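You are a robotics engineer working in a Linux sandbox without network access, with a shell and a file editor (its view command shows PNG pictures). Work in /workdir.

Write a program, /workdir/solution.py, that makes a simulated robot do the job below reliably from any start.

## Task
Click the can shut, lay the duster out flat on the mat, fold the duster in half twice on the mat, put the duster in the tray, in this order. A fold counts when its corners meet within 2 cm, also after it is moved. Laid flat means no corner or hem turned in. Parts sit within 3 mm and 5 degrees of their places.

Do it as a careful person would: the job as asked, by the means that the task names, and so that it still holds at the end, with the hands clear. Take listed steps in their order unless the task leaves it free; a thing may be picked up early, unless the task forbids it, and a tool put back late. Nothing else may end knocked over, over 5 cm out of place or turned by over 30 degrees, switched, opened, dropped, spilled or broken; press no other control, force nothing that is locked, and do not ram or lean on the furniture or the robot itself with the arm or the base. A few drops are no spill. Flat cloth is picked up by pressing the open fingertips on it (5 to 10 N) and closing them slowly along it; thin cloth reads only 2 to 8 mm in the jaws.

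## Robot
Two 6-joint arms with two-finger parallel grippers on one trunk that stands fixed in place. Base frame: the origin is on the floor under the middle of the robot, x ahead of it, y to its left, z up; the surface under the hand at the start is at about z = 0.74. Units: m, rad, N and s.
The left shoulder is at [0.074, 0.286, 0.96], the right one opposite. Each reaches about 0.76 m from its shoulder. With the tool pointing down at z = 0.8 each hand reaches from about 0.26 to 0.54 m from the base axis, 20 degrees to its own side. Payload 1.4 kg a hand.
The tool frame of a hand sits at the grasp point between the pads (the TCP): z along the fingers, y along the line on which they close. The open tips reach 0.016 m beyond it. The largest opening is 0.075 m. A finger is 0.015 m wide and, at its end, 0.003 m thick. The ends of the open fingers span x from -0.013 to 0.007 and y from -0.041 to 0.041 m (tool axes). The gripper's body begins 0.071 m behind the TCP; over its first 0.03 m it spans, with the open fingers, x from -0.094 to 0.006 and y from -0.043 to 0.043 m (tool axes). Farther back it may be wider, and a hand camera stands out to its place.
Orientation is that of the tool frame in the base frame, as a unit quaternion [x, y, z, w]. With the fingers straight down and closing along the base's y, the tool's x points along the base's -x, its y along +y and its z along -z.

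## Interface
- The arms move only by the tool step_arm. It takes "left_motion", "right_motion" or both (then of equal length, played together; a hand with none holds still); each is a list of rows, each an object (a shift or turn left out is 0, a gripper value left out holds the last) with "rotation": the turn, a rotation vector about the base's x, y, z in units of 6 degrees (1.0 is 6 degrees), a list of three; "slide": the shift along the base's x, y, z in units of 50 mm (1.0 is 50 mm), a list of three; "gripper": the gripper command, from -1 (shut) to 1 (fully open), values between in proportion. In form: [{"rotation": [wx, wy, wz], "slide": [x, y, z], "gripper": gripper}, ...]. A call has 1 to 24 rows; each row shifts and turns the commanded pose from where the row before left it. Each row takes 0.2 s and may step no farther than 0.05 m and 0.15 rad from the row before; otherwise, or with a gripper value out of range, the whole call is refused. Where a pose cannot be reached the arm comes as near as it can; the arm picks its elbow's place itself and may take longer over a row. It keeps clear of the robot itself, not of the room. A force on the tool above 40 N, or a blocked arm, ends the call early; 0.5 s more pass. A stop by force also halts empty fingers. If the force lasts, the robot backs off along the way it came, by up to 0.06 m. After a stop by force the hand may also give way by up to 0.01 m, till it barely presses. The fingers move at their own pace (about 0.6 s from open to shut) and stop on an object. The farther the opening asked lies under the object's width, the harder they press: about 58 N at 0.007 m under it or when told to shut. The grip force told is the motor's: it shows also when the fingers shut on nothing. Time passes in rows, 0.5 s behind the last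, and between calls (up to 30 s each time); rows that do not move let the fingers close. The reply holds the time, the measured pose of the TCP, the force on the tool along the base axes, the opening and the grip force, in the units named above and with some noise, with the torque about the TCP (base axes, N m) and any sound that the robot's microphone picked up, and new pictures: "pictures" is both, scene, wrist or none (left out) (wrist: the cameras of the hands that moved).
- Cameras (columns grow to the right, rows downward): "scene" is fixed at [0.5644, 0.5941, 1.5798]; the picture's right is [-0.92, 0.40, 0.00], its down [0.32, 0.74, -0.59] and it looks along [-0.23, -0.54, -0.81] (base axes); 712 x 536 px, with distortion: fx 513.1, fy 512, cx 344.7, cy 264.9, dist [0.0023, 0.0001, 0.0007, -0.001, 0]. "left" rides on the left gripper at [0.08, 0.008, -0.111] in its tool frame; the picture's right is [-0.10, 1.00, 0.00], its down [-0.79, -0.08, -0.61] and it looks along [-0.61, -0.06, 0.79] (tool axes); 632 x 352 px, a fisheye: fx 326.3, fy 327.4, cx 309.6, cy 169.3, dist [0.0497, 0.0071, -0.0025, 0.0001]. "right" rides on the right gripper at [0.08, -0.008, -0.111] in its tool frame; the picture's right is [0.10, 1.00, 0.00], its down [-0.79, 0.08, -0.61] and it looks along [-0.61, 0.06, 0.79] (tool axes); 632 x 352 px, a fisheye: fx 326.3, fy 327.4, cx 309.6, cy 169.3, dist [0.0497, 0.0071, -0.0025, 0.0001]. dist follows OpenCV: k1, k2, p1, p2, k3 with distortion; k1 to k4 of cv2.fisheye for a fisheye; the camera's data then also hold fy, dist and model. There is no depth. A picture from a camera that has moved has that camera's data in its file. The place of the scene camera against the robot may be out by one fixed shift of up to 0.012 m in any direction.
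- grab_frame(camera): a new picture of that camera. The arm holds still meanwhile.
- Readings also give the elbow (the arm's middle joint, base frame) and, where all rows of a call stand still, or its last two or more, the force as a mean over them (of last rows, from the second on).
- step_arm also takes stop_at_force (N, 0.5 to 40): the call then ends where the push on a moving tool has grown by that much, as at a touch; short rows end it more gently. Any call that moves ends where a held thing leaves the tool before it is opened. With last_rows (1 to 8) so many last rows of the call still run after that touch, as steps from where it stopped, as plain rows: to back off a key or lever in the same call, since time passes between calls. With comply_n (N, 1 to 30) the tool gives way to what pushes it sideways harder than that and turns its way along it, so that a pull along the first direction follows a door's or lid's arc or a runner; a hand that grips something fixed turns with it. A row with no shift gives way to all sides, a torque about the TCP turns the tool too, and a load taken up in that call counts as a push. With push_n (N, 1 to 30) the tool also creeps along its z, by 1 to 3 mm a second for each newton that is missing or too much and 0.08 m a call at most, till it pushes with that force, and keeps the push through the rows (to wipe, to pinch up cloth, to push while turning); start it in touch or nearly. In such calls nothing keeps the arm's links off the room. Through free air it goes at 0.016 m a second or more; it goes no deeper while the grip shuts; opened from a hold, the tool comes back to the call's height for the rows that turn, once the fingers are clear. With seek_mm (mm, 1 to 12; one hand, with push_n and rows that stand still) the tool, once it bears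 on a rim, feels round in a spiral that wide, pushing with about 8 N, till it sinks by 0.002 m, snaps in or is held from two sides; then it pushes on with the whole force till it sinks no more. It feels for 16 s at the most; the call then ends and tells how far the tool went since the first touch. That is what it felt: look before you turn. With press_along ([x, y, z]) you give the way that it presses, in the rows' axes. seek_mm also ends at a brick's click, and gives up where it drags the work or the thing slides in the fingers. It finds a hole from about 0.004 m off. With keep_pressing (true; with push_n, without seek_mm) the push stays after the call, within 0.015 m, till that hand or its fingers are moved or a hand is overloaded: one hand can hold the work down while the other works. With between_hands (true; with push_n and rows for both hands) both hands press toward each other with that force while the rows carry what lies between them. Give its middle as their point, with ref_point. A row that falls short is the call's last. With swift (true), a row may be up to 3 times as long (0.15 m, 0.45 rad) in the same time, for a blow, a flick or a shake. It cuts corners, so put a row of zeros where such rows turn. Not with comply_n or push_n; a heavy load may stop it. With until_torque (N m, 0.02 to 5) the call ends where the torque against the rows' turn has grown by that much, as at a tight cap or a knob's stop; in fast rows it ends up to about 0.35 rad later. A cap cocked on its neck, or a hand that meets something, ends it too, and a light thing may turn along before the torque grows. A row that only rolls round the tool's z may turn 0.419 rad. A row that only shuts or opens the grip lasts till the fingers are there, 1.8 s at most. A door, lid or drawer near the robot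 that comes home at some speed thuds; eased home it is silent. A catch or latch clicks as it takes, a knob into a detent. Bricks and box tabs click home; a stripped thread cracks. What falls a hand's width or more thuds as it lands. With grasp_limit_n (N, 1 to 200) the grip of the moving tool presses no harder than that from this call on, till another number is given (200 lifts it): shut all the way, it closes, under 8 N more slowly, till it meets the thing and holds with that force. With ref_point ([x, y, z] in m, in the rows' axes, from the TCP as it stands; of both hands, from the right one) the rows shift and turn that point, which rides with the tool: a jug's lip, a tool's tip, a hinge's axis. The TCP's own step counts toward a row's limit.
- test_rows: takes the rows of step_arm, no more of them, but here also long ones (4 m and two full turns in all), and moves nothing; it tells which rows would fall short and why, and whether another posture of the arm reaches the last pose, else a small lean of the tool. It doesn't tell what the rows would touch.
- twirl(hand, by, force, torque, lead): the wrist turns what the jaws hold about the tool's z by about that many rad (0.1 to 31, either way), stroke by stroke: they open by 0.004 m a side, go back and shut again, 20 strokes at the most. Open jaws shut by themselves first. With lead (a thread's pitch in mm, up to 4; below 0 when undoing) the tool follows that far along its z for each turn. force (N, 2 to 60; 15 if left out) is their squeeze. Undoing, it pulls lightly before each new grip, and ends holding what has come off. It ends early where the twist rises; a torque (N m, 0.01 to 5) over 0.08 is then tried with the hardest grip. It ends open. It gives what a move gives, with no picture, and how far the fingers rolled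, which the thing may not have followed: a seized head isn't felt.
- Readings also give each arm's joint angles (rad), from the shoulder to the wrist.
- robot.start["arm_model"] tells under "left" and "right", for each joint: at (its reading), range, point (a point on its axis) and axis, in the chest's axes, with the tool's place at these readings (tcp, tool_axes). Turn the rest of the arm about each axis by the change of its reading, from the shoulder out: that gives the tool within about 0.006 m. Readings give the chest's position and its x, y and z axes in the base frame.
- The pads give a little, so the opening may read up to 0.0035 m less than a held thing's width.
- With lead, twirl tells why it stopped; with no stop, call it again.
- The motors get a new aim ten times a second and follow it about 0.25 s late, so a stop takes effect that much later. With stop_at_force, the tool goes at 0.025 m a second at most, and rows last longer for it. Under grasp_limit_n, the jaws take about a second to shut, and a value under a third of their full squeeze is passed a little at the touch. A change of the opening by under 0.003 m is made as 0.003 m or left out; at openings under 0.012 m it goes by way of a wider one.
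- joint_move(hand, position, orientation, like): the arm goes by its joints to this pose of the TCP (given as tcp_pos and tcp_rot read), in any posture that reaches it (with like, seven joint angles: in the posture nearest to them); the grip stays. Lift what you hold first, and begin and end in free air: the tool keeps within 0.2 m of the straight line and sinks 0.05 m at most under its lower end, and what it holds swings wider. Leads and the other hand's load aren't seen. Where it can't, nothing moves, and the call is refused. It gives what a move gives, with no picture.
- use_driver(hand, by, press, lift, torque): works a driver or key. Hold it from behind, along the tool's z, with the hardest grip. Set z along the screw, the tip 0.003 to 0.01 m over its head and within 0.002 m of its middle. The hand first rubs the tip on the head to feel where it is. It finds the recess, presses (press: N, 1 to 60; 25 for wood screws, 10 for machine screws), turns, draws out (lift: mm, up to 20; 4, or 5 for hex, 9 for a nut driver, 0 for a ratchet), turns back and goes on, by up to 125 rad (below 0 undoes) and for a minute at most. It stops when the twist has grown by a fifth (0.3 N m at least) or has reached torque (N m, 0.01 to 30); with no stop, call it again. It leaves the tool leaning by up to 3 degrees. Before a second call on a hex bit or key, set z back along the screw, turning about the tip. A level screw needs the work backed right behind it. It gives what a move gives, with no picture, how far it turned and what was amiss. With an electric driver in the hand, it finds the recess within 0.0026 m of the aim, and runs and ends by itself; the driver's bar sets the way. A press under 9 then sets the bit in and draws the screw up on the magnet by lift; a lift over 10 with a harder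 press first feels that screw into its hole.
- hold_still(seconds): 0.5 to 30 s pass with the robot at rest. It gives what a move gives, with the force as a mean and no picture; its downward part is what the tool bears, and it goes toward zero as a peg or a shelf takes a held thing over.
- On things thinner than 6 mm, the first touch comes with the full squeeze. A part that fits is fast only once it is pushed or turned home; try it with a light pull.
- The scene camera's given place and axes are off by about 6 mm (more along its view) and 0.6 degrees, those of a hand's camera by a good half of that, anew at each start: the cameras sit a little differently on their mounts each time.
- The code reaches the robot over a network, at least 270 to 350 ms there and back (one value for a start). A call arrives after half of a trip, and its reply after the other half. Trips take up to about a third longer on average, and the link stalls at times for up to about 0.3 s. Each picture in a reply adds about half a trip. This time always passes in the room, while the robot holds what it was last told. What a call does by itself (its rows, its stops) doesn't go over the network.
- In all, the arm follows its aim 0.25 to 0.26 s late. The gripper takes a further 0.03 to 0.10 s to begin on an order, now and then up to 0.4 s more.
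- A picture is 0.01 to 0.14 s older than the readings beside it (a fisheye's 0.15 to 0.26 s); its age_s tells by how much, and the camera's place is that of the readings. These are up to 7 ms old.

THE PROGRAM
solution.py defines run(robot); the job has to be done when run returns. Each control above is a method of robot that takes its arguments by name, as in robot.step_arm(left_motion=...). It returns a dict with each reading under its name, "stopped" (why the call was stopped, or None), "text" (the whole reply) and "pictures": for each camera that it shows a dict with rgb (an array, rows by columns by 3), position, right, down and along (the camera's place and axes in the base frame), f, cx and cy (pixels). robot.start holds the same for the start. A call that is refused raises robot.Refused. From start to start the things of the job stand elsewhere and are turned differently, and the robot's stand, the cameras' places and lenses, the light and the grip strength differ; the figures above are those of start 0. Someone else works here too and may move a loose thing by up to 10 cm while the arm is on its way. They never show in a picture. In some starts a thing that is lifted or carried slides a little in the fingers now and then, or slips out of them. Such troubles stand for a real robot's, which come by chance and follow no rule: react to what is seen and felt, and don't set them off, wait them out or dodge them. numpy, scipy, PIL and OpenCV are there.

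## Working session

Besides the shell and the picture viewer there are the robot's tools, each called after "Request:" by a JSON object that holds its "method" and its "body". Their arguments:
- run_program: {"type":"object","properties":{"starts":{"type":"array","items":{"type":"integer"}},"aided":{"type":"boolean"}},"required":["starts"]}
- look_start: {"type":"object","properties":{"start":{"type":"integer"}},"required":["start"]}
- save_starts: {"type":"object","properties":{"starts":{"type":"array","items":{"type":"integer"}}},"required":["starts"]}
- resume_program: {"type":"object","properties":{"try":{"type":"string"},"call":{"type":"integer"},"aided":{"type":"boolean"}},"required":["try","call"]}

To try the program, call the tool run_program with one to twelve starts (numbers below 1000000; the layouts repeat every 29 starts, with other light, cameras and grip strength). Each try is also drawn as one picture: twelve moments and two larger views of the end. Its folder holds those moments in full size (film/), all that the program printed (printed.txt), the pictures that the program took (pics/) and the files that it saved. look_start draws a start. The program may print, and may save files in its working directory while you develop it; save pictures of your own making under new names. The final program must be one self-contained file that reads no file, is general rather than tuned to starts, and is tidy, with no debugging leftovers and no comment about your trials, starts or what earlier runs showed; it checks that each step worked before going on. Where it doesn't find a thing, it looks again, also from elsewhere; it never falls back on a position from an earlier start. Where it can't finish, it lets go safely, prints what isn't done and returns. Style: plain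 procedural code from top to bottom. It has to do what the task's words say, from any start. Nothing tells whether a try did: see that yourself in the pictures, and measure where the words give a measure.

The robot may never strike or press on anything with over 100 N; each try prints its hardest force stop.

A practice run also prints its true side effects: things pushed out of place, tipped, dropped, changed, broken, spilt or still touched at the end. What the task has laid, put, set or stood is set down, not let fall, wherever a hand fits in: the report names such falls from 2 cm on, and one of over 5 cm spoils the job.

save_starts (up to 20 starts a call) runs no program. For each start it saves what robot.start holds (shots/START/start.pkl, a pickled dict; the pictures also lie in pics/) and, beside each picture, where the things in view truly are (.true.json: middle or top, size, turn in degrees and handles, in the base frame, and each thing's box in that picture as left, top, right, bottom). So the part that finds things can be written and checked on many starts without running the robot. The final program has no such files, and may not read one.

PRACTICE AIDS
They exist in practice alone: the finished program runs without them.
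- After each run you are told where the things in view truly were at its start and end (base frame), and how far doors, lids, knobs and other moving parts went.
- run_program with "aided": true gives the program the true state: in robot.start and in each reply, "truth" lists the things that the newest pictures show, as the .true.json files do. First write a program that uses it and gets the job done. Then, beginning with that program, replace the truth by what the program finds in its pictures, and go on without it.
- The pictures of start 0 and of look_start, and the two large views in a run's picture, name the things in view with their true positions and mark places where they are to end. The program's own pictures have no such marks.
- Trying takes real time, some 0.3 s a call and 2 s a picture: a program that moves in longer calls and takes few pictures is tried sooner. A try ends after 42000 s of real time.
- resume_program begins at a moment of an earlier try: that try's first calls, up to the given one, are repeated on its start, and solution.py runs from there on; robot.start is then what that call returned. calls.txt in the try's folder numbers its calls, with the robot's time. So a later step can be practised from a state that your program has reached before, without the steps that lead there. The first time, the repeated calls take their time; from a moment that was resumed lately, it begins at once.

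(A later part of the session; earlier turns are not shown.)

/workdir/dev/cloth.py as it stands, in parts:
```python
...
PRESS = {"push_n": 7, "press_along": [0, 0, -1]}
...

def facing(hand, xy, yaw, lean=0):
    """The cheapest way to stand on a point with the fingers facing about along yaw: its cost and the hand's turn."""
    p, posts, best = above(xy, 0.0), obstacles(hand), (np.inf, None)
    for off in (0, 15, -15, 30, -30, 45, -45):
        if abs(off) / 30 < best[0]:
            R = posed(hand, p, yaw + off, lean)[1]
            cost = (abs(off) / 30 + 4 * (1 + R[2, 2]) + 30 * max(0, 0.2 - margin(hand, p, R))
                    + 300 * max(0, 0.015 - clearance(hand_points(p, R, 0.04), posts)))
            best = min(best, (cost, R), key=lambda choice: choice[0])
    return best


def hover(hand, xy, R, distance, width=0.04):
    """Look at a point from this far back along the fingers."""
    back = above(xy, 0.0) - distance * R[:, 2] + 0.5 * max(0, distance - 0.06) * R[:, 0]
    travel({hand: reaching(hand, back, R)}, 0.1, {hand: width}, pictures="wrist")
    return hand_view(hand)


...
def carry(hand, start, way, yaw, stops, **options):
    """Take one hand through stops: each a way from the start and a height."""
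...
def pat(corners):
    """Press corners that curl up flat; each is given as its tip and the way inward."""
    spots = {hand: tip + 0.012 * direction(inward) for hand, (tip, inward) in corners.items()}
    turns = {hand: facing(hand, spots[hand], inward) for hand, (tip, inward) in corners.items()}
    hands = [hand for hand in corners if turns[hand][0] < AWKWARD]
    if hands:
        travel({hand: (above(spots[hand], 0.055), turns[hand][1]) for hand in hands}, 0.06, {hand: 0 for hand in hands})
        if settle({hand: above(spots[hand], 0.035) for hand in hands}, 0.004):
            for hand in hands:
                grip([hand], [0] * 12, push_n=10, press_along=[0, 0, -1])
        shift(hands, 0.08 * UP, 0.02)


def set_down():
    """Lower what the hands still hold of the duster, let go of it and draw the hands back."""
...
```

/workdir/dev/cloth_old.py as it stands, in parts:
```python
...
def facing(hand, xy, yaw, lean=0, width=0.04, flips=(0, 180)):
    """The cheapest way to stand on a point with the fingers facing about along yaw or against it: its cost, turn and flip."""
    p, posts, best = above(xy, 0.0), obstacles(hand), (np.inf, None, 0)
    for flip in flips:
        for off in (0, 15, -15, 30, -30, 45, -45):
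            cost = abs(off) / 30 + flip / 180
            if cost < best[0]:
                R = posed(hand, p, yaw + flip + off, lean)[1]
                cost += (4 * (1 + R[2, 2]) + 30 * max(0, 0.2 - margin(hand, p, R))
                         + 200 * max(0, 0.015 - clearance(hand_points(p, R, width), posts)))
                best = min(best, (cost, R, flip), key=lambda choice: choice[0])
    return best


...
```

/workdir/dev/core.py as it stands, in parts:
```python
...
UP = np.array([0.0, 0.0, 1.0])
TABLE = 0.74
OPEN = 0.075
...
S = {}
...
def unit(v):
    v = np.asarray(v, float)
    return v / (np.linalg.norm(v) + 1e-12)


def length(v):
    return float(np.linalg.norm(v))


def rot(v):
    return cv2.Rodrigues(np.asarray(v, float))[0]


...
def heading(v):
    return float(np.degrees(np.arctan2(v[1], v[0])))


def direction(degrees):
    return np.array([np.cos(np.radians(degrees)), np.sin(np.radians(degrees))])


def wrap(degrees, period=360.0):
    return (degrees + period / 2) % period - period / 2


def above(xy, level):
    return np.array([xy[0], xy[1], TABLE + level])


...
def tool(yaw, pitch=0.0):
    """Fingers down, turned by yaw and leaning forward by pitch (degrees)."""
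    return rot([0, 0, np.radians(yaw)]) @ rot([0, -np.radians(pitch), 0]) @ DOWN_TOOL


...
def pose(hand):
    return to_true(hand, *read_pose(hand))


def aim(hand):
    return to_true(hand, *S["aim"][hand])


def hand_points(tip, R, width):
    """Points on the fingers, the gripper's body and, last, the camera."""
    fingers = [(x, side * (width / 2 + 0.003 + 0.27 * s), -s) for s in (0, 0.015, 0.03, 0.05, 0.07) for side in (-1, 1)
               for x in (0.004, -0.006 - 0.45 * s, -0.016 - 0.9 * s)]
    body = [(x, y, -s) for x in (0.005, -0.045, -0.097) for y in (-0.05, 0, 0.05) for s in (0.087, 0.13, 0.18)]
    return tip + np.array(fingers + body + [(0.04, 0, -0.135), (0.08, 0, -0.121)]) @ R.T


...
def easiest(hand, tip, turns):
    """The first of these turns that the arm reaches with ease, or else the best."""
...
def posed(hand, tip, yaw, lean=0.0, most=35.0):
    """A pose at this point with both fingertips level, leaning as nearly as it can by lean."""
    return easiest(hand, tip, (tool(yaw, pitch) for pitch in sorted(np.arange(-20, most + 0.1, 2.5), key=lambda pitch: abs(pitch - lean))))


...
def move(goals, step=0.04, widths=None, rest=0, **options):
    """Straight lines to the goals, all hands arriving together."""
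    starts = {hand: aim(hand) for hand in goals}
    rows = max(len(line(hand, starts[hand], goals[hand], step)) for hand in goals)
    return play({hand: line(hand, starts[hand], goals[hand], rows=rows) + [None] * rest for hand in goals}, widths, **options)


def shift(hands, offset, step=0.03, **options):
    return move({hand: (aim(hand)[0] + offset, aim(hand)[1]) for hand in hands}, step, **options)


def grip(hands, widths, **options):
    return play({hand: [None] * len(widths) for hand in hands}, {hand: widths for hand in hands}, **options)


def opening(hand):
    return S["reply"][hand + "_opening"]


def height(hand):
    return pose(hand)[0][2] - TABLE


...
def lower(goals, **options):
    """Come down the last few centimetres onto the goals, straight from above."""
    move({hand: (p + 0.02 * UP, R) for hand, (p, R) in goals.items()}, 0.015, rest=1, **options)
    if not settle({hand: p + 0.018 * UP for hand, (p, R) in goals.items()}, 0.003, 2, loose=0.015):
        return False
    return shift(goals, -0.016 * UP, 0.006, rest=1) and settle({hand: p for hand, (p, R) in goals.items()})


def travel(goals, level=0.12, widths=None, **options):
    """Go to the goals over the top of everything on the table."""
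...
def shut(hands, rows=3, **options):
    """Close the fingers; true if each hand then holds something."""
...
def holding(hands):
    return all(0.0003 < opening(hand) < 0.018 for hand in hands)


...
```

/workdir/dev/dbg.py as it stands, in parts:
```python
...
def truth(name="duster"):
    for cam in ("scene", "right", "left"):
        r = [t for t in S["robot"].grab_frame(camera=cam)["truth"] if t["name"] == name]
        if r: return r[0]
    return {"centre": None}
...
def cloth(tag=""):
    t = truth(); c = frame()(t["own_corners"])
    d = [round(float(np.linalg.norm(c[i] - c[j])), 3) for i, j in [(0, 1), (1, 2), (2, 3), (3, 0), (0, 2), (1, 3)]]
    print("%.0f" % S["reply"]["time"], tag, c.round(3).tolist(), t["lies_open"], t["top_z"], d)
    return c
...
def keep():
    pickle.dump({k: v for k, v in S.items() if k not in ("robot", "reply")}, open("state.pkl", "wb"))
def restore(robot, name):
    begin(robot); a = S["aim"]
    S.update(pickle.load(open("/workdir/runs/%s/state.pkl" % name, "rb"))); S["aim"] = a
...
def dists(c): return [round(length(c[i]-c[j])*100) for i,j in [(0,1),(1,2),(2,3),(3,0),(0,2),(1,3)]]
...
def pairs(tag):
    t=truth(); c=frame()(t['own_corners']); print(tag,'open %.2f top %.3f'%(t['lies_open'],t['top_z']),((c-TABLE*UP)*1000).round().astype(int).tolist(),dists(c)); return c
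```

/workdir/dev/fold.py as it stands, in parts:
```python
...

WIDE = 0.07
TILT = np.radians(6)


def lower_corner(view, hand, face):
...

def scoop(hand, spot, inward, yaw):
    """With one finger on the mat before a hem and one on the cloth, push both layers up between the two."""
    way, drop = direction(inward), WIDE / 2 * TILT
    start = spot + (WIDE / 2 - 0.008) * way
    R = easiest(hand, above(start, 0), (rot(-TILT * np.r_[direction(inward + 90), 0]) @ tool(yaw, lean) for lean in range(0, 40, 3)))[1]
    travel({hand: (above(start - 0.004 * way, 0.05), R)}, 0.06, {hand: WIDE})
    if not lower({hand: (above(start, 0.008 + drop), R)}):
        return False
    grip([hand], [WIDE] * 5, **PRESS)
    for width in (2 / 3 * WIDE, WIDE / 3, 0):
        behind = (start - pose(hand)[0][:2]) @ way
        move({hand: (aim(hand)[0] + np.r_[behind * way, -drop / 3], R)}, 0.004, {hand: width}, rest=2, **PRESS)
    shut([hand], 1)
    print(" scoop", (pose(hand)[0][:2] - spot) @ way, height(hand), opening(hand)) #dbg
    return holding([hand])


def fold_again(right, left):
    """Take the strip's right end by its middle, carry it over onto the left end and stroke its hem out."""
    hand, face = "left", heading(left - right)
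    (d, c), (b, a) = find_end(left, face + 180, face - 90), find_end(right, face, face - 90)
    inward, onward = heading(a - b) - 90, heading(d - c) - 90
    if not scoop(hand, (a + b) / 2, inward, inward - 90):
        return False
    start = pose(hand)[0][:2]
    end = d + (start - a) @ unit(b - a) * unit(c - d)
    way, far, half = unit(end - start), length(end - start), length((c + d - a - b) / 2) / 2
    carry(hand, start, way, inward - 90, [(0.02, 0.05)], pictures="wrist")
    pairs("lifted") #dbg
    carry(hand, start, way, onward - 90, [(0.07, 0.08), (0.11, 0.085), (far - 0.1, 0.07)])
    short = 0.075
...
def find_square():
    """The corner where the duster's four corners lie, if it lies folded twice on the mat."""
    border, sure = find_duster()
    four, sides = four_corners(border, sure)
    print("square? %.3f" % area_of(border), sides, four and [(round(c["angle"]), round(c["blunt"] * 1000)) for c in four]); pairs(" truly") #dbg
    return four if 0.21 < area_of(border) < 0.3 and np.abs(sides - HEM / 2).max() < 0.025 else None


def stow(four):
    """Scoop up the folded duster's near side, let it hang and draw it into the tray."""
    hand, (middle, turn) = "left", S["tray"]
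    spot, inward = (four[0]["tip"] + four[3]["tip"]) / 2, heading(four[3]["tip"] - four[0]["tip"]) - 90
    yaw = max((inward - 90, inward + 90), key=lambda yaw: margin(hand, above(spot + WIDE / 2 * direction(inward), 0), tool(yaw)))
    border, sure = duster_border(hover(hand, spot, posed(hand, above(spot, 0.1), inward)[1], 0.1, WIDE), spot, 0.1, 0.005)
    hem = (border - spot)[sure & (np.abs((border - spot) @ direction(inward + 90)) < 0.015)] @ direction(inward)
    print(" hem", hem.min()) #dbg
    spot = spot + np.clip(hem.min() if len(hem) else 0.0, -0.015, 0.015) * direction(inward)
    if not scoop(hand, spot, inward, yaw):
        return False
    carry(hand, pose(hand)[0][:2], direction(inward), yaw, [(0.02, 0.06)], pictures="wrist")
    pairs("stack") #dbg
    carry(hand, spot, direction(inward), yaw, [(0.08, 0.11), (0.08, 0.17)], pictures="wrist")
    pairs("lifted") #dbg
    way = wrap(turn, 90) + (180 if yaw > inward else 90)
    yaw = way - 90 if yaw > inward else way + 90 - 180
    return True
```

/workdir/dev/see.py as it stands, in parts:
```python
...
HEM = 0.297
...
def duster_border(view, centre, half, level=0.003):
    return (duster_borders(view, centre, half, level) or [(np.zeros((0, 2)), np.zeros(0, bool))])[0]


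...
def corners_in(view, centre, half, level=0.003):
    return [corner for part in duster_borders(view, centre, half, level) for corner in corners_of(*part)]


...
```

```bash
cd /workdir/dev; cat dbg.py e18.py e27.py e28.py e29.py mk.sh callat.sh; cat ov.py last.py crop.py off.py; cat ../runs/064_start19/printed.txt; tail -30 ../runs/064_start19/calls.txt; nproc
```

```text
import time, pickle, os
np.set_printoptions(precision=3, suppress=True, linewidth=170)
T0 = time.time()
def truth(name="duster"):
    for cam in ("scene", "right", "left"):
        r = [t for t in S["robot"].grab_frame(camera=cam)["truth"] if t["name"] == name]
        if r: return r[0]
    return {"centre": None}
def frame():
    m = np.array([t for t in S["robot"].start["truth"] if t["name"] == "mat"][0]["top"]) if "off" not in S else None
    if m is not None: S["off"] = m
    return lambda p: np.r_[S["mat"][:2], 0] + (np.array(p) - S["off"] * [1, 1, 0]) @ rot([0, 0, S["mat"][2]]).T
def cloth(tag=""):
    t = truth(); c = frame()(t["own_corners"])
    d = [round(float(np.linalg.norm(c[i] - c[j])), 3) for i, j in [(0, 1), (1, 2), (2, 3), (3, 0), (0, 2), (1, 3)]]
    print("%.0f" % S["reply"]["time"], tag, c.round(3).tolist(), t["lies_open"], t["top_z"], d)
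    return c
def show(tag, hands=HANDS):
    r = S["reply"]
    print("%.0f %s" % (r["time"], tag), *["%s p%s aim%s f%s o%.4f" % (h[0], pose(h)[0], aim(h)[0], r[h + "_wrist_force"], r[h + "_opening"]) for h in hands], (r["stopped"] or "")[24:90])
def keep():
    pickle.dump({k: v for k, v in S.items() if k not in ("robot", "reply")}, open("state.pkl", "wb"))
def restore(robot, name):
    begin(robot); a = S["aim"]
    S.update(pickle.load(open("/workdir/runs/%s/state.pkl" % name, "rb"))); S["aim"] = a
def both(x,yc,w,h,yaw=25,step=0.025,least=15,**o):
    move({hd: posed(hd,above((x,yc+w/2*SIDE[hd]),h),-yaw*SIDE[hd],least,65) for hd in HANDS},step,**o)
def note(tag):
    c = frame()(truth()["own_corners"]); 
    print("%.0f"%S["reply"]["time"], tag, (c*100).round(0).astype(int).tolist(), *["%s%s %.1f"%(h[0],(pose(h)[0]*100).round(0).astype(int).tolist(),opening(h)*1000) for h in HANDS if opening(h)<0.03])
    return c
def dists(c): return [round(length(c[i]-c[j])*100) for i,j in [(0,1),(1,2),(2,3),(3,0),(0,2),(1,3)]]
def startno(): return int(os.getcwd().split('start')[-1])
def true_corners(): return frame()(truth()['own_corners'])
def report(tag):
    t=truth(); c=frame()(t['own_corners']); print(tag,'open %.2f top %.3f'%(t['lies_open'],t['top_z']),dists(c)); return c,frame()(t['centre']),t['lies_open']
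import sys
_play=play
def play(paths,widths=None,**o):
    ok=_play(paths,widths,**o); r=S['reply']; f=sys._getframe(1); names=[]
    while f and len(names)<3:
        if f.f_code.co_name not in ('move','shift','grip','<genexpr>'): names.append(f.f_code.co_name)
        f=f.f_back
    with open('log.txt','a') as out:
        print('%.0f'%r['time'],'<'.join(names[:2]),*['%s %s d%s y%.0f p%.0f r%.1f f%s o%.1f'%(h[0],np.round((pose(h)[0]-TABLE*UP)*1000).astype(int),np.round((aim(h)[0]-pose(h)[0])*1000).astype(int),heading(pose(h)[1][:,1])-90,np.degrees(np.arcsin(-pose(h)[1][2,0])),np.degrees(np.arcsin(pose(h)[1][2,1])),np.round(r[h+'_wrist_force']).astype(int),opening(h)*1000) for h in paths],'STOP '+r['stopped'][:110] if r['stopped'] else '',r.get('heard') or '',*[l[:150] for l in r['text'].split('\n') if not l.startswith(('left_','right_','left joints','right joints','time','chest','stopped','heard')) and 'picture' not in l and l.strip()],file=out)
    return ok
def pairs(tag):
    t=truth(); c=frame()(t['own_corners']); print(tag,'open %.2f top %.3f'%(t['lies_open'],t['top_z']),((c-TABLE*UP)*1000).round().astype(int).tolist(),dists(c)); return c
def setup(robot):
    begin(robot); survey(); frame(); park(); S['flip']={'left':0,'right':0}
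    S['can']=search(CAN,'right'); clear_mat(); keep()
def heap():
    v=look(); border,sure=duster_border(v,S['mat'][:2]+[0.05,-0.2],0.35,0.02)
    middle=border.mean(0); R=posed('right',above(middle,0.1),heading(middle-shoulder('right')[:2]),10)[1]
    border,sure=duster_border(hover('right',middle,R,0.2,OPEN),middle,0.19,0.015)
    middle=(border.min(0)+border.max(0))/2
    tip=border[np.argmax(border@direction(-135))]
    c=true_corners(); print('tip',tip-c[1,:2],c[1,2])
    return middle,tip
def run(robot):
    setup(robot)
    if take_tip('right',*heap()) and find_neighbour('right'): lay_out()
    let_go(); report('end'); keep()
def run(robot):
    restore(robot,RUN); S['bite']={}
    flat=lay_flat(); keep()
    if flat and fold_once(*flat):
        set_down(); keep(); ends=find_strip()
        if ends and fold_again(*ends):
            set_down(); keep(); c=find_square()
            if c: stow(c)
    set_down(); pairs('end'); keep()
RUN='026_start19'
def run(robot):
    restore(robot,RUN); S['bite']={}
    ends=find_strip()
    if ends and fold_again(*ends):
        set_down(); keep(); c=find_square()
        if c: pat('left',c); stow(c)
    set_down(); pairs('end'); keep()
RUN='060_start19'
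def run(robot):
    restore(robot,RUN); S['bite']={}
    if fold_once(*find_duster()):
        set_down(); keep(); ends=find_strip()
        if ends and fold_again(*ends):
            set_down(); keep(); c=find_square()
            if c: stow(c)
RUN='060_start19'
#!/bin/bash
cd /workdir/dev; cat "$@" > ../solution.py; python3 - <<'P'
import ast,builtins,collections
src=open('/workdir/solution.py').read(); t=ast.parse(src)
c=collections.Counter(n.name for n in t.body if isinstance(n,ast.FunctionDef))
print('dups',[k for k,v in c.items() if v>1])
g={}; exec(src,g)
import symtable
def walk(s):
    for y in s.get_symbols():
        if y.is_global() and y.is_referenced() and y.get_name() not in g and not hasattr(builtins,y.get_name()): print('undefined',y.get_name(),'in',s.get_name())
        if s.get_type()=='function' and y.is_local() and y.get_name() in c: print('shadow',y.get_name(),'in',s.get_name())
    for k in s.get_children(): walk(k)
walk(symtable.symtable(src,'s','exec'))
P
#!/bin/bash
awk -v t=$2 '$2>=t-3 && $2<=t+3' /workdir/runs/$1/calls.txt | tr '\n' ';'; echo
exec(open('off.py').read())
r=sorted(glob.glob('/workdir/runs/*'))[-1] if sys.argv[1]=='-' else '/workdir/runs/'+sys.argv[1]
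state(r if os.path.exists(r+'/state.pkl') else '/workdir/runs/060_start19'); n=int(sys.argv[2]); cols=int(sys.argv[3]); dy=float(sys.argv[4]) if len(sys.argv)>4 else 0
tile([top(view_of(f),S['mat'][:2]+[0,dy],0.2+dy,size=1260//cols,mark=False,tag=tagof(f)) for f in pics(r,'scene')[-n:]],cols)
import sys,glob,cv2,numpy as np,os
r=sorted(glob.glob('/workdir/runs/*'))[-1] if sys.argv[1]=='-' else '/workdir/runs/'+sys.argv[1]
n=int(sys.argv[2]); cols=int(sys.argv[3]) if len(sys.argv)>3 else 3; W=1260//cols
fs=[f for f in sorted(glob.glob(r+'/pics/*.png')) if 'scene' not in f or len(sys.argv)>4][-n:]
ims=[]
for f in fs:
    im=cv2.imread(f)
    if 'scene' in f: im=im[130:130+264,120:120+474]
    im=cv2.resize(im,(W,W*352//632),interpolation=cv2.INTER_AREA); cv2.putText(im,os.path.basename(f)[:-4],(3,12),0,.45,(0,0,255),1); ims.append(im)
while len(ims)%cols: ims.append(0*ims[0])
cv2.imwrite('/workdir/tmp/a.png',np.vstack([np.hstack(ims[i:i+cols]) for i in range(0,len(ims),cols)]))
import sys,glob,cv2,numpy as np,os
r=sorted(glob.glob('/workdir/runs/*'))[-1] if sys.argv[1]=='-' else '/workdir/runs/'+sys.argv[1]
n=int(sys.argv[2]); cols=int(sys.argv[3]); W=1260//cols
fs=[f for f in sorted(glob.glob(r+'/pics/*.png')) if 'scene' not in f][-n:]
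ims=[]
for f in fs:
    im=cv2.imread(f)[50:210,215:415]; im=np.clip(im*1.25,0,255).astype(np.uint8)
    im=cv2.resize(im,(W,W*160//200),interpolation=cv2.INTER_CUBIC); cv2.putText(im,os.path.basename(f)[:-4],(3,12),0,.45,(0,0,255),1); ims.append(im)
while len(ims)%cols: ims.append(0*ims[0])
cv2.imwrite('/workdir/tmp/a.png',np.vstack([np.hstack(ims[i:i+cols]) for i in range(0,len(ims),cols)]))
# offline access to the pictures of a run
import sys,glob,cv2,numpy as np,json,pickle,os
exec(open('/workdir/dev/core.py').read()); exec(open('/workdir/dev/things.py').read())
np.set_printoptions(precision=3, suppress=True, linewidth=170)
_s=pickle.load(open('/workdir/shots/0/start.pkl','rb')); MOUNT={}
for h in HANDS:
    p,R=read_pose(h,_s); c=_s['pictures'][h]; MOUNT[h]=R.T@(np.array(c['position'])-p), R.T@np.array([c['right'],c['down'],c['along']]).T
def state(run):
    S.clear(); S.update(pickle.load(open(run+'/state.pkl','rb')))
def view_of(f,w=0.04):
    j=json.load(open(f[:-4]+'.json')); j['rgb']=cv2.imread(f)[:,:,::-1].copy(); name=f[:-4].split('_')[-1]; rep=None
    if name!='scene':
        R=np.array([j['right'],j['down'],j['along']]).T@MOUNT[name][1].T; R=Rotation.from_matrix(R)
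        rep={name+'_opening':w,name+'_tcp_pos':np.array(j['position'])-R.apply(MOUNT[name][0]),name+'_tcp_rot':R.as_quat()}
    return make_view(name,rep,j)
def true_of(n):
    T={}
    for f in glob.glob(f'/workdir/shots/{n%29}/pics/*.true.json'):
        for t in json.load(open(f))['things']: T[t['name']+('_top' if 'top' in t and t['name']=='tray' else '')]=t
    return T
def mine(T,p): return S['mat'][:2]+rot([0,0,S['mat'][2]])[:2,:2]@(np.array(p[:2])-T['mat']['top'][:2])
def replay_survey(run):
    fs=sorted(glob.glob(run+'/pics/*.png')); S.clear()
    S.update(edges=[], white={}, tip={hand: np.zeros(3) for hand in HANDS}, error={"scene": np.zeros(6), "left": np.zeros(ERROR_TERMS), "right": np.zeros(ERROR_TERMS)})
    fs=[f for f in fs if int(os.path.basename(f)[:3])>0]
    find_mat(view_of([f for f in fs if 'scene' in f][0])); shots={}
    for h in HANDS:
        shots[h]=[view_of(f) for f in [f for f in fs if h in os.path.basename(f)][:4]]
        for v in shots[h]: remember_edges(v)
    calibrate((40, 20, 10, 5, 3, 1.5, 1.5))
    for h in HANDS: S['tip'][h]=find_fingertips(h,shots[h])
    return shots
exec(open('/workdir/dev/see.py').read())
def top(v,c,half,level=0.003,size=260,mark=True,tag=''):
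    g=np.linspace(half,-half,size); X,Y=np.meshgrid(c[0]+g,c[1]+g,indexing='ij')
    px=project(v,np.c_[X.ravel(),Y.ravel(),np.full(X.size,TABLE+level)]).reshape(size,size,2)
    im=sample(v['rgb'],px)[:,:,::-1].copy()
    im[(px[...,0]<0)|(px[...,1]<0)|(px[...,0]>v['rgb'].shape[1])|(px[...,1]>v['rgb'].shape[0])]=0
    P=lambda p: tuple(int(x) for x in ((half-(np.array(p[:2])-c))/2/half*size)[::-1])
    if mark:
        for k in corners_in(v,np.array(c),half,level):
            col=(255,0,0) if k['clean'] else (0,0,255)
            for w,l in zip(k['ways'],k['hems']): cv2.line(im,P(k['tip']),P(k['tip']+w*max(l,0.005)),col,1)
    cv2.putText(im,tag,(3,12),0,.42,(255,255,255),2); cv2.putText(im,tag,(3,12),0,.42,(0,0,200),1)
    return im
def tile(ims,cols):
    ims=list(ims)
    while len(ims)%cols: ims.append(0*ims[0])
    cv2.imwrite('/workdir/tmp/a.png',np.vstack([np.hstack(ims[i:i+cols]) for i in range(0,len(ims),cols)]))
def pics(r,name,first=0,last=9999): return [f for f in sorted(glob.glob(r+f'/pics/*{name}.png')) if first<=int(os.path.basename(f).split('_')[0])<=last]
def tagof(f): return f.split('/')[-3][9:]+':'+os.path.basename(f)[:5]
 pinch right yaw 44 lean -0 z -0.3 o 2.4
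 pinch left yaw -43 lean -0 z -2.8 o 1.9
hang open 0.19 top 1.087 [[271, 140, 326], [276, -123, 317], [310, -132, 72], [349, 150, 92]] [26, 25, 29, 25, 37, 36]
 lower left [(array([0.341, 0.147]), 99, 6)]
 lower right [(array([ 0.324, -0.13 ]), 91, 1)]
back open 0.54 top 0.799 [[381, 143, 51], [377, -126, 43], [322, -131, 5], [340, 142, 1]] [27, 7, 27, 6, 28, 27]
down open 0.50 top 0.775 [[343, 135, 23], [325, -118, 15], [313, -132, 5], [341, 143, 1]] [25, 2, 28, 2, 27, 26]
434 over l p[0.344 0.143 0.748] aim[0.346 0.145 0.751] f[0.1, -0.6, -0.3] o0.0019 r p[ 0.329 -0.125  0.747] aim[ 0.327 -0.123  0.751] f[0.3, 0.7, 0.3] o0.0024 
over open 0.51 top 0.770 [[341, 143, 17], [323, -126, 8], [313, -132, 5], [346, 145, 1]] [27, 1, 28, 2, 28, 27]
released open 0.51 top 0.768 [[339, 142, 13], [323, -129, 3], [313, -132, 3], [347, 145, 1]] [27, 1, 28, 1, 28, 28]
strip? 0.478 [0.281 0.144 0.3   0.14 ] [(90, 1), (84, 5), (95, 5), (115, 3)]
 truly open 0.51 top 0.763 [[339, 139, 6], [318, -131, 3], [312, -133, 2], [348, 147, 1]] [27, 1, 28, 1, 27, 28]
 end [array([0.332, 0.156]), array([0.488, 0.149])]
 end [array([ 0.459, -0.145]), array([ 0.309, -0.131])]
 scoop 0.02289452612445513 -0.0008943836309118769 0.007
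lifted open 0.45 top 0.770 [[338, 139, 9], [341, -128, 16], [334, -128, 4], [348, 142, 1]] [27, 1, 27, 1, 27, 27]
 spare 21.8 short 77.5 z 42.5
coming open 0.28 top 0.815 [[338, 144, 11], [372, 37, 73], [360, 34, 62], [348, 143, 1]] [13, 2, 13, 1, 12, 13]
 spare 6.7 short 44.0 z 15.5
coming open 0.26 top 0.789 [[340, 151, 14], [365, 72, 48], [352, 69, 37], [349, 142, 1]] [9, 2, 8, 2, 9, 9]
 spare 1.7 short 31.8 z 21.8
coming open 0.25 top 0.795 [[339, 151, 14], [370, 83, 54], [357, 79, 43], [349, 142, 1]] [8, 2, 8, 2, 8, 8]
open open 0.27 top 0.764 [[339, 152, 14], [340, 168, 21], [334, 154, 21], [348, 143, 1]] [2, 2, 3, 2, 1, 3]
square? 0.254 [0.156 0.155 0.141 0.151] [(87, 4), (95, 4), (90, 4), (91, 4)]
 truly open 0.27 top 0.762 [[337, 153, 8], [339, 170, 14], [330, 156, 12], [348, 143, 1]] [2, 2, 2, 2, 1, 3]
 hem 0.0005591379306175016
 scoop 0.035899134292649335 0.0013859551325522412 0.0041
stack open 0.19 top 0.821 [[363, 145, 55], [366, 148, 64], [360, 139, 69], [356, 125, 32]] [1, 1, 4, 3, 2, 4]
lifted open 0.09 top 0.923 [[361, 127, 152], [393, 149, 169], [380, 136, 168], [390, 90, 111]] [4, 2, 7, 6, 3, 8]
234 497.0 s step_arm
235 497.7 s grab_frame
236 499.5 s step_arm
237 500.1 s grab_frame
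238 502.1 s step_arm
239 503.9 s step_arm
240 504.3 s grab_frame
241 507.7 s step_arm
242 509.0 s step_arm
243 510.3 s step_arm
244 513.5 s step_arm
245 515.2 s step_arm
246 519.0 s step_arm
247 519.4 s grab_frame
248 520.0 s grab_frame
249 523.5 s step_arm
250 528.0 s step_arm
251 529.5 s step_arm
252 530.7 s step_arm
253 532.4 s step_arm
254 533.6 s step_arm
255 535.5 s step_arm
256 536.9 s step_arm
257 538.6 s step_arm
258 540.0 s step_arm
259 541.1 s step_arm
260 543.1 s step_arm
261 543.6 s grab_frame
262 546.6 s step_arm
263 547.1 s grab_frame
2
```

```bash
cd /workdir/dev; python3 - <<'P'
s=open('fold.py').read()
s=s.replace('''WIDE = 0.07
TILT = np.radians(6)

''','')
a=s.index('def scoop('); b=s.index('def fold_again')
s=s[:a]+'''def scoop(hand, spot, inward, yaw, wide, tilt):
    """With one finger on the mat before an edge and one on the cloth, push all layers up between the two."""
    way, drop = direction(inward), wide / 2 * np.radians(tilt)
    start, slant = spot + (wide / 2 - 0.008) * way, rot(-np.radians(tilt) * np.r_[direction(inward + 90), 0])
    R = easiest(hand, above(start, 0), (slant @ tool(yaw, lean) for lean in range(0, 40, 3)))[1]
    travel({hand: (above(start - 0.004 * way, 0.05), R)}, 0.06, {hand: wide})
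    if not lower({hand: (above(start, 0.008 + drop), R)}):
        return False
    grip([hand], [wide] * 5, **PRESS)
    for width in (2 / 3 * wide, wide / 3, 0):
        behind = (start - pose(hand)[0][:2]) @ way
        move({hand: (aim(hand)[0] + np.r_[behind * way, -drop / 3], R)}, 0.004, {hand: width}, rest=2, **PRESS)
    shut([hand], 1)
    print(" scoop %.1f z %.1f o %.1f" % ((pose(hand)[0][:2] - spot) @ way * 1000, height(hand) * 1000, opening(hand) * 1000)) #dbg
    return holding([hand])


'''+s[b:]
s=s.replace("inward, inward - 90):","inward, inward - 90, 0.07, 6):")
a=s.index('def stow(')
s=s[:a]+'''def stow(four):
    """Scoop up the folded duster by its last fold, let it hang and draw it into the tray."""
    hand, (middle, turn) = "left", S["tray"]
    spot, inward = (four[0]["tip"] + four[1]["tip"]) / 2, heading(four[1]["tip"] - four[0]["tip"]) + 90
    border, sure = duster_border(hover(hand, spot, posed(hand, above(spot, 0.1), inward - 90)[1], 0.12, 0.055), spot, 0.1, 0.008)
    edge = (border - spot)[sure & (np.abs((border - spot) @ direction(inward + 90)) < 0.04)] @ direction(inward)
    print(" edge", edge.min()) #dbg
    spot = spot + np.clip(edge.min() if len(edge) else 0.0, -0.015, 0.015) * direction(inward)
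    if not scoop(hand, spot, inward, inward - 90, 0.055, 10):
        return False
    pairs("scooped") #dbg
    carry(hand, spot, direction(inward), inward - 90, [(0.03, 0.06), (0.07, 0.125), (0.12, 0.19)], pictures="wrist")
    pairs("lifted") #dbg
    way, yaw = direction(wrap(turn, 90) + 90), wrap(turn, 90)
    carry(hand, middle, way, yaw, [(0.0, 0.2), (0.075, 0.19)], pictures="wrist")
    pairs("hang") #dbg
    carry(hand, middle, way, yaw, [(0.075, 0.15), (0.035, 0.11), (-0.02, 0.065)], pictures="wrist")
    pairs("trail") #dbg
    carry(hand, middle, way, yaw, [(-0.055, 0.025)], pictures="wrist")
    pairs("down") #dbg
    grip([hand], [0.03] * 4)
    shift([hand], np.r_[-0.015 * way, 0.03], 0.01)
    shift([hand], 0.08 * UP, 0.02, pictures="wrist")
    pairs("open") #dbg
    return True
'''
open('fold.py','w').write(s)
d=open('dbg.py').read()
d=d.replace("((c-TABLE*UP)*1000).round().astype(int).tolist(),dists(c)); return c","((c-TABLE*UP)*1000).round().astype(int).tolist(),[round(length(c[i]-c[j])*1000) for i,j in [(0,1),(1,2),(2,3),(3,0),(0,2),(1,3)]]); return c")
open('dbg.py','w').write(d)
P
cat > e30.py <<'P'
def run(robot):
    restore(robot,RUN); S['bite']={}
    print(truth(), S['tray'])
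    c=find_square()
    if c: stow(c)
    set_down(); pairs('end'); keep()
RUN='064_start19'
P
./mk.sh core.py things.py can.py tray.py see.py cloth.py fold.py dbg.py e30.py; tail -25 ../runs/064_start19/log.txt | cut -c1-150
```

```text
dups ['play']
492 carry<fold_again l [400  55  77] d[ 2 -2 30] y-2 p-1 r1.3 f[ 2 -2 -1] o5.1  
494 fold_again<run l [409  75  42] d[-2  1 16] y-2 p0 r0.5 f[ 2 -2  1] o5.1  
497 fold_again<run l [401 109  16] d[ 4 -1 29] y-2 p-1 r1.1 f[ 3 -2  0] o5.1  
500 fold_again<run l [403 121  22] d[ 9 -3 35] y-2 p-2 r1.2 f[ 0 -1 -2] o5.1  
502 fold_again<run l [404 121  23] d[ 8 -3 33] y-2 p-2 r1.1 f[ 1  0 -2] o30.0  
504 fold_again<run l [415 156  38] d[ 0  2 29] y-2 p-1 r0.7 f[ 4 -2 -1] o30.0  
508 travel<pat l [339 151  29] d[ 1 -4 26] y-46 p-1 r-0.2 f[ 3 -2 -1] o0.0  
509 settle<pat l [337 150  31] d[ 4 -3  4] y-47 p-2 r-0.3 f[ 2  0 -2] o0.0  
510 settle<pat l [340 147  36] d[ 3 -3  3] y-47 p-2 r-0.1 f[ 0  1 -2] o0.0  
514 pat<fold_again l [351 140   4] d[ -7   4 -12] y-47 p1 r0.4 f[0 1 1] o0.0  
515 pat<fold_again l [344 144  65] d[-1 -1  6] y-47 p-1 r0.0 f[ 0  1 -1] o0.0  
519 travel<park l [219 405 229] d[1 5 1] y21 p-1 r0.1 f[ 0  0 -2] o75.1 r [ 218 -413  222] d[2 3 8] y-20 p-2 r0.0 f[-2  2 -2] o75.1  
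524 travel<hover l [303  92 105] d[ 0  0 -5] y-8 p0 r0.3 f[-2  2  0] o69.9  
528 travel<scoop l [349  82  54] d[-2  3 -4] y-96 p0 r5.6 f[ 2 -1  0] o69.9  
530 lower<scoop l [354  78  44] d[ -4   8 -12] y-97 p1 r6.7 f[0 0 1] o69.9  
531 settle<lower l [348  86  29] d[ -1   7 -11] y-97 p1 r6.5 f[ 0 -1  2] o69.9  
532 lower<scoop l [350  84  13] d[ -4   9 -12] y-97 p1 r6.7 f[-1  0  1] o69.9  
534 settle<lower l [349  85  11] d[ -3  10 -11] y-97 p1 r6.7 f[-1  0  2] o69.9  
536 scoop<stow l [350  85   1] d[-3 10 -8] y-97 p1 r6.6 f[-1 -1  6] o69.9  
537 scoop<stow l [344  87   0] d[ 4  8 -9] y-97 p1 r5.4 f[-3 -1  6] o47.3  
539 scoop<stow l [349  87  -1] d[ 5  6 -9] y-97 p0 r5.6 f[-6  2  8] o23.8  
540 scoop<stow l [360  85   1] d[-3  8 -9] y-97 p-0 r7.3 f[-3  1  8] o4.1  
541 shut<scoop l [360  85   1] d[-3  8 -9] y-97 p-0 r7.3 f[-5  1  9] o4.1  
543 carry<stow l [381  78  51] d[-1  5  4] y-97 p0 r1.3 f[-2  2  1] o3.8  
547 carry<stow l [402  75 155] d[ 1  3 18] y-97 p-1 r-0.7 f[ 0  0 -2] o3.8  
```

Request:
{"method": "resume_program", "body": {"try": "064_start19", "call": 246, "aided": true}}

```text
start 19: the program ran to its end; ended at 569 s after 30 calls; force stops 0; side effects: none; picture: runs/065_start19/film.png
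truly, at the start (base frame, m): wax can middle [0.321, -0.241, 0.759], turned -106.0 degrees; wax can lid middle [0.329, -0.331, 0.746], turned -148.0 degrees; duster middle [0.474, -0.296, 0.761], its own corners [[0.412, -0.23, 0.741], [0.376, -0.315, 0.75], [0.533, -0.272, 0.742], [0.533, -0.213, 0.755]], 24% lying open; mat top [0.41, 0.005, 0.74], turned -90.0 degrees; tray top [0.494, 0.267, 0.744], turned -84.0 degrees; crayon middle [0.321, -0.461, 0.748], turned -20.0 degrees; tray middle [0.494, 0.267, 0.755], turned -84.0 degrees
truly, at the end (base frame, m): wax can middle [0.321, -0.241, 0.759], turned -106.0 degrees; wax can lid middle [0.328, -0.33, 0.746], turned -147.0 degrees; duster middle [0.525, 0.345, 0.761], its own corners [[0.565, 0.321, 0.745], [0.55, 0.386, 0.747], [0.434, 0.383, 0.745], [0.478, 0.337, 0.752]], 28% lying open; mat top [0.41, 0.005, 0.74], turned -90.0 degrees; tray top [0.5, 0.321, 0.744], turned -90.0 degrees; crayon middle [0.321, -0.461, 0.748], turned -20.0 degrees; tray middle [0.5, 0.321, 0.755], turned -90.0 degrees; blue shorts middle [0.425, -0.725, 0.766], its own corners (two of the hem, then the upper outer ends) [[0.453, -0.648, 0.741], [0.461, -0.825, 0.741], [0.42, -0.714, 0.761], [0.45, -0.705, 0.768]], the middle of its top edge [0.465, -0.654, 0.765], 21% lying open
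{'name': 'duster', 'centre': [0.404, 0.084, 0.745], 'corners': [[0.476, 0.01, 0.742], [0.489, 0.143, 0.741], [0.345, 0.17, 0.754], [0.326, 0.014, 0.75]], 'top_z': 0.762, 'own_corners': [[0.343, 0.153, 0.748], [0.345, 0.17, 0.754], [0.336, 0.156, 0.752], [0.354, 0.143, 0.741]], 'lies_open': 0.27} (array([0.496, 0.32 ]), 0.0)
square? 0.254 [0.156 0.155 0.141 0.15 ] [(87, 4), (95, 4), (89, 3), (93, 3)]
 truly open 0.27 top 0.762 [[337, 153, 8], [339, 170, 14], [330, 156, 12], [348, 143, 1]] [18, 17, 25, 16, 9, 31]
 edge 0.0005855362723204801
 scoop 17.0 z -1.2 o 8.1
scooped open 0.25 top 0.769 [[335, 146, 9], [336, 159, 17], [328, 143, 12], [347, 137, 1]] [15, 19, 23, 17, 8, 29]
lifted open 0.13 top 0.924 [[374, 135, 3], [372, 148, 6], [368, 161, 42], [353, 96, 39]] [13, 38, 67, 57, 47, 64]
hang open 0.14 top 0.970 [[581, 330, 5], [537, 414, 5], [459, 410, 82], [483, 383, 74]] [95, 110, 37, 131, 165, 93]
trail open 0.24 top 0.837 [[559, 322, 5], [541, 388, 5], [431, 389, 5], [475, 343, 13]] [68, 110, 64, 87, 144, 80]
down open 0.27 top 0.803 [[560, 321, 5], [543, 386, 6], [430, 382, 5], [472, 335, 11]] [67, 113, 63, 89, 144, 88]
open open 0.28 top 0.801 [[560, 321, 5], [545, 386, 7], [429, 383, 5], [473, 337, 12]] [67, 116, 64, 89, 145, 87]
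end open 0.28 top 0.801 [[560, 321, 5], [545, 386, 7], [429, 383, 5], [473, 337, 12]] [67, 116, 64, 89, 145, 87]
```

```bash
cd /workdir/dev; python3 last.py - 8 3 s
```

```text
(no output)
```

View /workdir/tmp/a.png

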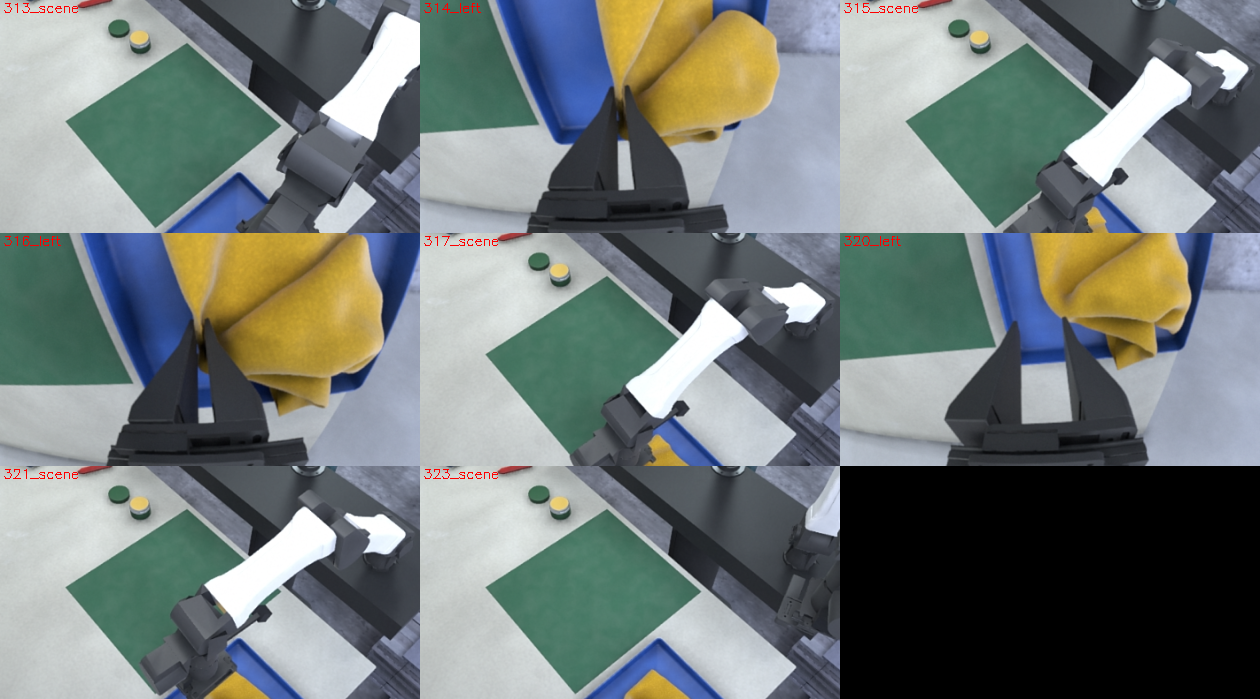

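```bash
cd /workdir/dev; python3 - <<'P'
s=open('fold.py').read()
a=s.index('def stow(')
s=s[:a]+'''def stow(four):
    """Scoop up the folded duster next to its corners, let it hang and draw it into the tray."""
    hand, (middle, turn) = "left", S["tray"]
    tips = np.array([c["tip"] for c in four])
    face = heading(tips[1] + tips[2] - tips[0] - tips[3])
    spot, inward = tips[3] + ALONG * direction(face), face + INWARD
    yaw = wrap(inward - 90 - YAW0, 180) + YAW0
    border, sure = duster_border(hover(hand, spot, posed(hand, above(spot, 0.1), yaw)[1], 0.12, 0.07), spot, 0.1, 0.008)
    edge = (border - spot)[sure & (np.abs((border - spot) @ direction(inward + 90)) < 0.015)] @ direction(inward)
    print(" edge", edge.min()) #dbg
    spot = spot + np.clip(edge.min() if len(edge) else 0.0, -0.015, 0.015) * direction(inward)
    if not scoop(hand, spot, inward, yaw, WIDE, TILT):
        return False
    pairs("scooped") #dbg
    start = pose(hand)[0][:2]
    way, half = unit(tips.mean(0) - spot), length(tips.mean(0) - spot)
    far = ((tips - tips.mean(0)) @ way).max()
    carry(hand, start, way, yaw, [(0.015, 0.05)], pictures="wrist")
    carry(hand, start, way, yaw, [(0.06, 0.125), (0.11, 0.22)], pictures="wrist")
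    pairs("lifted") #dbg
    way, yaw = direction(heading(way) + wrap(turn, 90) - face), yaw + wrap(turn, 90) - face
    carry(hand, middle, way, yaw, [(0.0, 0.23), (far, 0.22)], pictures="wrist")
    pairs("hang") #dbg
    drop = half + far - 0.02
    carry(hand, middle, way, yaw, [(far, drop + 0.02), (far - 0.35 * drop, 0.8 * drop), (far - 0.75 * drop, 0.45 * drop)], pictures="wrist")
    pairs("trail") #dbg
    carry(hand, middle, way, yaw, [(far - drop, 0.028)], pictures="wrist")
    pairs("down") #dbg
    grip([hand], [0.03] * 4)
    shift([hand], np.r_[0.02 * -direction(inward), 0.025], 0.01)
    shift([hand], 0.08 * UP, 0.02, pictures="wrist")
    pairs("open") #dbg
    return True
'''
open('fold.py','w').write(s)
P
cat > v.py <<'P'
ALONG,INWARD,YAW0,WIDE,TILT=0.03,-90,0,0.07,10
P
cat > m.sh <<'P'
#!/bin/bash
cd /workdir/dev; ./mk.sh core.py things.py can.py tray.py see.py cloth.py fold.py dbg.py "$@"
P
chmod +x m.sh; sed -i "s/    print(truth(), S\['tray'\])//" e30.py; ./m.sh e30.py v.py
```

```text
dups ['play']
```

Request:
{"method": "resume_program", "body": {"try": "064_start19", "call": 246, "aided": true}}

```text
start 19: the program ran to its end; ended at 571 s after 31 calls; force stops 0; side effects: none; picture: runs/066_start19/film.png
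truly, at the start (base frame, m): wax can middle [0.321, -0.241, 0.759], turned -106.0 degrees; wax can lid middle [0.329, -0.331, 0.746], turned -148.0 degrees; duster middle [0.474, -0.296, 0.761], its own corners [[0.412, -0.23, 0.741], [0.376, -0.315, 0.75], [0.533, -0.272, 0.742], [0.533, -0.213, 0.755]], 24% lying open; mat top [0.41, 0.005, 0.74], turned -90.0 degrees; tray top [0.494, 0.267, 0.744], turned -84.0 degrees; crayon middle [0.321, -0.461, 0.748], turned -20.0 degrees; tray middle [0.494, 0.267, 0.755], turned -84.0 degrees
truly, at the end (base frame, m): wax can middle [0.321, -0.241, 0.759], turned -106.0 degrees; wax can lid middle [0.328, -0.33, 0.746], turned -147.0 degrees; duster middle [0.511, 0.348, 0.749], its own corners [[0.436, 0.398, 0.76], [0.437, 0.41, 0.767], [0.435, 0.406, 0.767], [0.442, 0.397, 0.745]], 25% lying open; mat top [0.41, 0.005, 0.74], turned -90.0 degrees; tray top [0.5, 0.321, 0.744], turned -90.0 degrees; crayon middle [0.321, -0.461, 0.748], turned -20.0 degrees; tray middle [0.5, 0.321, 0.755], turned -90.0 degrees; blue shorts middle [0.425, -0.725, 0.766], its own corners (two of the hem, then the upper outer ends) [[0.453, -0.648, 0.741], [0.461, -0.825, 0.741], [0.42, -0.714, 0.761], [0.45, -0.705, 0.768]], the middle of its top edge [0.465, -0.654, 0.765], 21% lying open
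square? 0.254 [0.156 0.155 0.141 0.15 ] [(87, 4), (95, 4), (90, 3), (91, 4)]
 truly open 0.27 top 0.762 [[337, 153, 8], [339, 170, 14], [330, 156, 12], [348, 143, 1]] [18, 17, 25, 16, 9, 31]
 edge -0.0017105762784562703
 scoop 25.7 z 0.4 o 7.8
scooped open 0.24 top 0.771 [[341, 149, 7], [345, 157, 22], [345, 161, 27], [346, 139, 0]] [17, 6, 35, 13, 24, 28]
lifted open 0.12 top 0.973 [[386, 46, 208], [380, 48, 226], [376, 47, 228], [394, 54, 195]] [19, 5, 38, 17, 22, 35]
hang open 0.12 top 1.016 [[513, 239, 242], [503, 240, 258], [500, 239, 259], [523, 247, 230]] [19, 3, 38, 18, 21, 35]
trail open 0.18 top 0.859 [[465, 348, 97], [462, 349, 116], [459, 347, 119], [468, 356, 83]] [19, 5, 38, 16, 23, 34]
down open 0.23 top 0.804 [[448, 385, 42], [445, 386, 61], [443, 385, 64], [452, 392, 27]] [19, 4, 39, 17, 23, 35]
open open 0.25 top 0.767 [[431, 398, 20], [432, 410, 27], [430, 406, 27], [437, 397, 5]] [14, 4, 25, 16, 11, 26]
end open 0.25 top 0.767 [[431, 398, 20], [432, 410, 27], [430, 406, 27], [437, 397, 5]] [14, 4, 25, 16, 11, 26]
```

```bash
cd /workdir/dev; python3 last.py - 7 4
```

```text
(no output)
```

View /workdir/tmp/a.png

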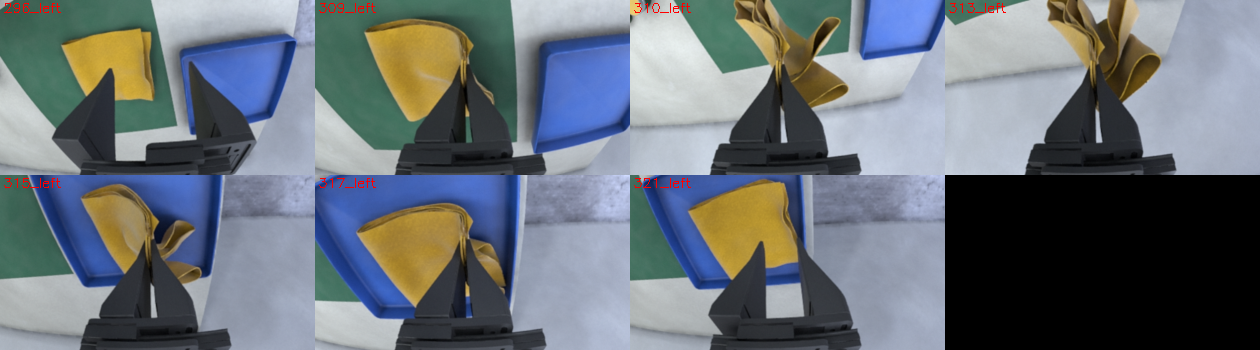

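```bash
cd /workdir/dev; python3 - <<'P'
s=open('fold.py').read()
a=s.index('def stow(')
s=s[:a]+'''def find_corner(hand, tip, inward, level):
    """A closer look at the corner where the four layers end."""
    view = hover(hand, tip + 0.02 * direction(inward), posed(hand, above(tip, 0.1), inward + 45)[1], 0.12, OPEN)
    tips = [c["tip"] for c in corners_in(view, tip, 0.14, level) if length(c["tip"] - tip) < 0.04 and abs(wrap(c["inward"] - inward)) < 40]
    return min(tips, key=lambda found: found @ direction(inward), default=tip)


def stow(four):
    """Scoop up the folded duster next to its corners, let it hang and draw it into the tray."""
    hand, (middle, turn) = "left", S["tray"]
    tips = np.array([c["tip"] for c in four])
    face = heading(tips[1] + tips[2] - tips[0] - tips[3])
    spot, inward = tips[3] + 0.03 * direction(face), face - 90
    border, sure = duster_border(hover(hand, spot, posed(hand, above(spot, 0.1), face)[1], 0.12, 0.07), spot, 0.1, 0.008)
    edge = (border - spot)[sure & (np.abs((border - spot) @ direction(face)) < 0.015)] @ direction(inward)
    spot = spot + np.clip(edge.min() if len(edge) else 0.0, -0.015, 0.015) * direction(inward)
    if not scoop(hand, spot, inward, face, 0.07, 10):
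        return False
    pairs("scooped") #dbg
    start, way = pose(hand)[0][:2], direction(face - 60)
    carry(hand, start, way, face, [(0.015, 0.05)], pictures="wrist")
    carry(hand, start, way, face, [(0.06, 0.125), (0.11, 0.22)], pictures="wrist")
    pairs("lifted") #dbg
    face = wrap(turn, 90)
    way = direction(face - 60)
    carry(hand, middle, way, face, [(0.0, 0.23), (0.085, 0.22)], pictures="wrist")
    carry(hand, middle, way, face, [(0.085, 0.19), (0.035, 0.135), (-0.025, 0.075)], pictures="wrist")
    carry(hand, middle, way, face, [(-0.063, 0.028)], pictures="wrist")
    pairs("down") #dbg
    grip([hand], [0.03] * 4)
    shift([hand], np.r_[0.02 * direction(face + 90), 0.025], 0.01)
    pairs("open") #dbg
    tip = find_corner(hand, middle + HEM / 8 ** 0.5 * direction(face + 135), face - 45, 0.018)
    print(" corner", tip) #dbg
    pat({hand: (tip, face - 45)})
    return True
'''
open('fold.py','w').write(s)
s=open('cloth.py').read()
s=s.replace("def facing(hand, xy, yaw, lean=0):","def facing(hand, xy, yaw, lean=0, width=0.04):").replace("hand_points(p, R, 0.04), posts","hand_points(p, R, width), posts")
s=s.replace("facing(hand, spots[hand], inward) for","facing(hand, spots[hand], inward, width=0) for")
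open('cloth.py','w').write(s)
P
./m.sh e30.py
```

```text
dups ['play']
```

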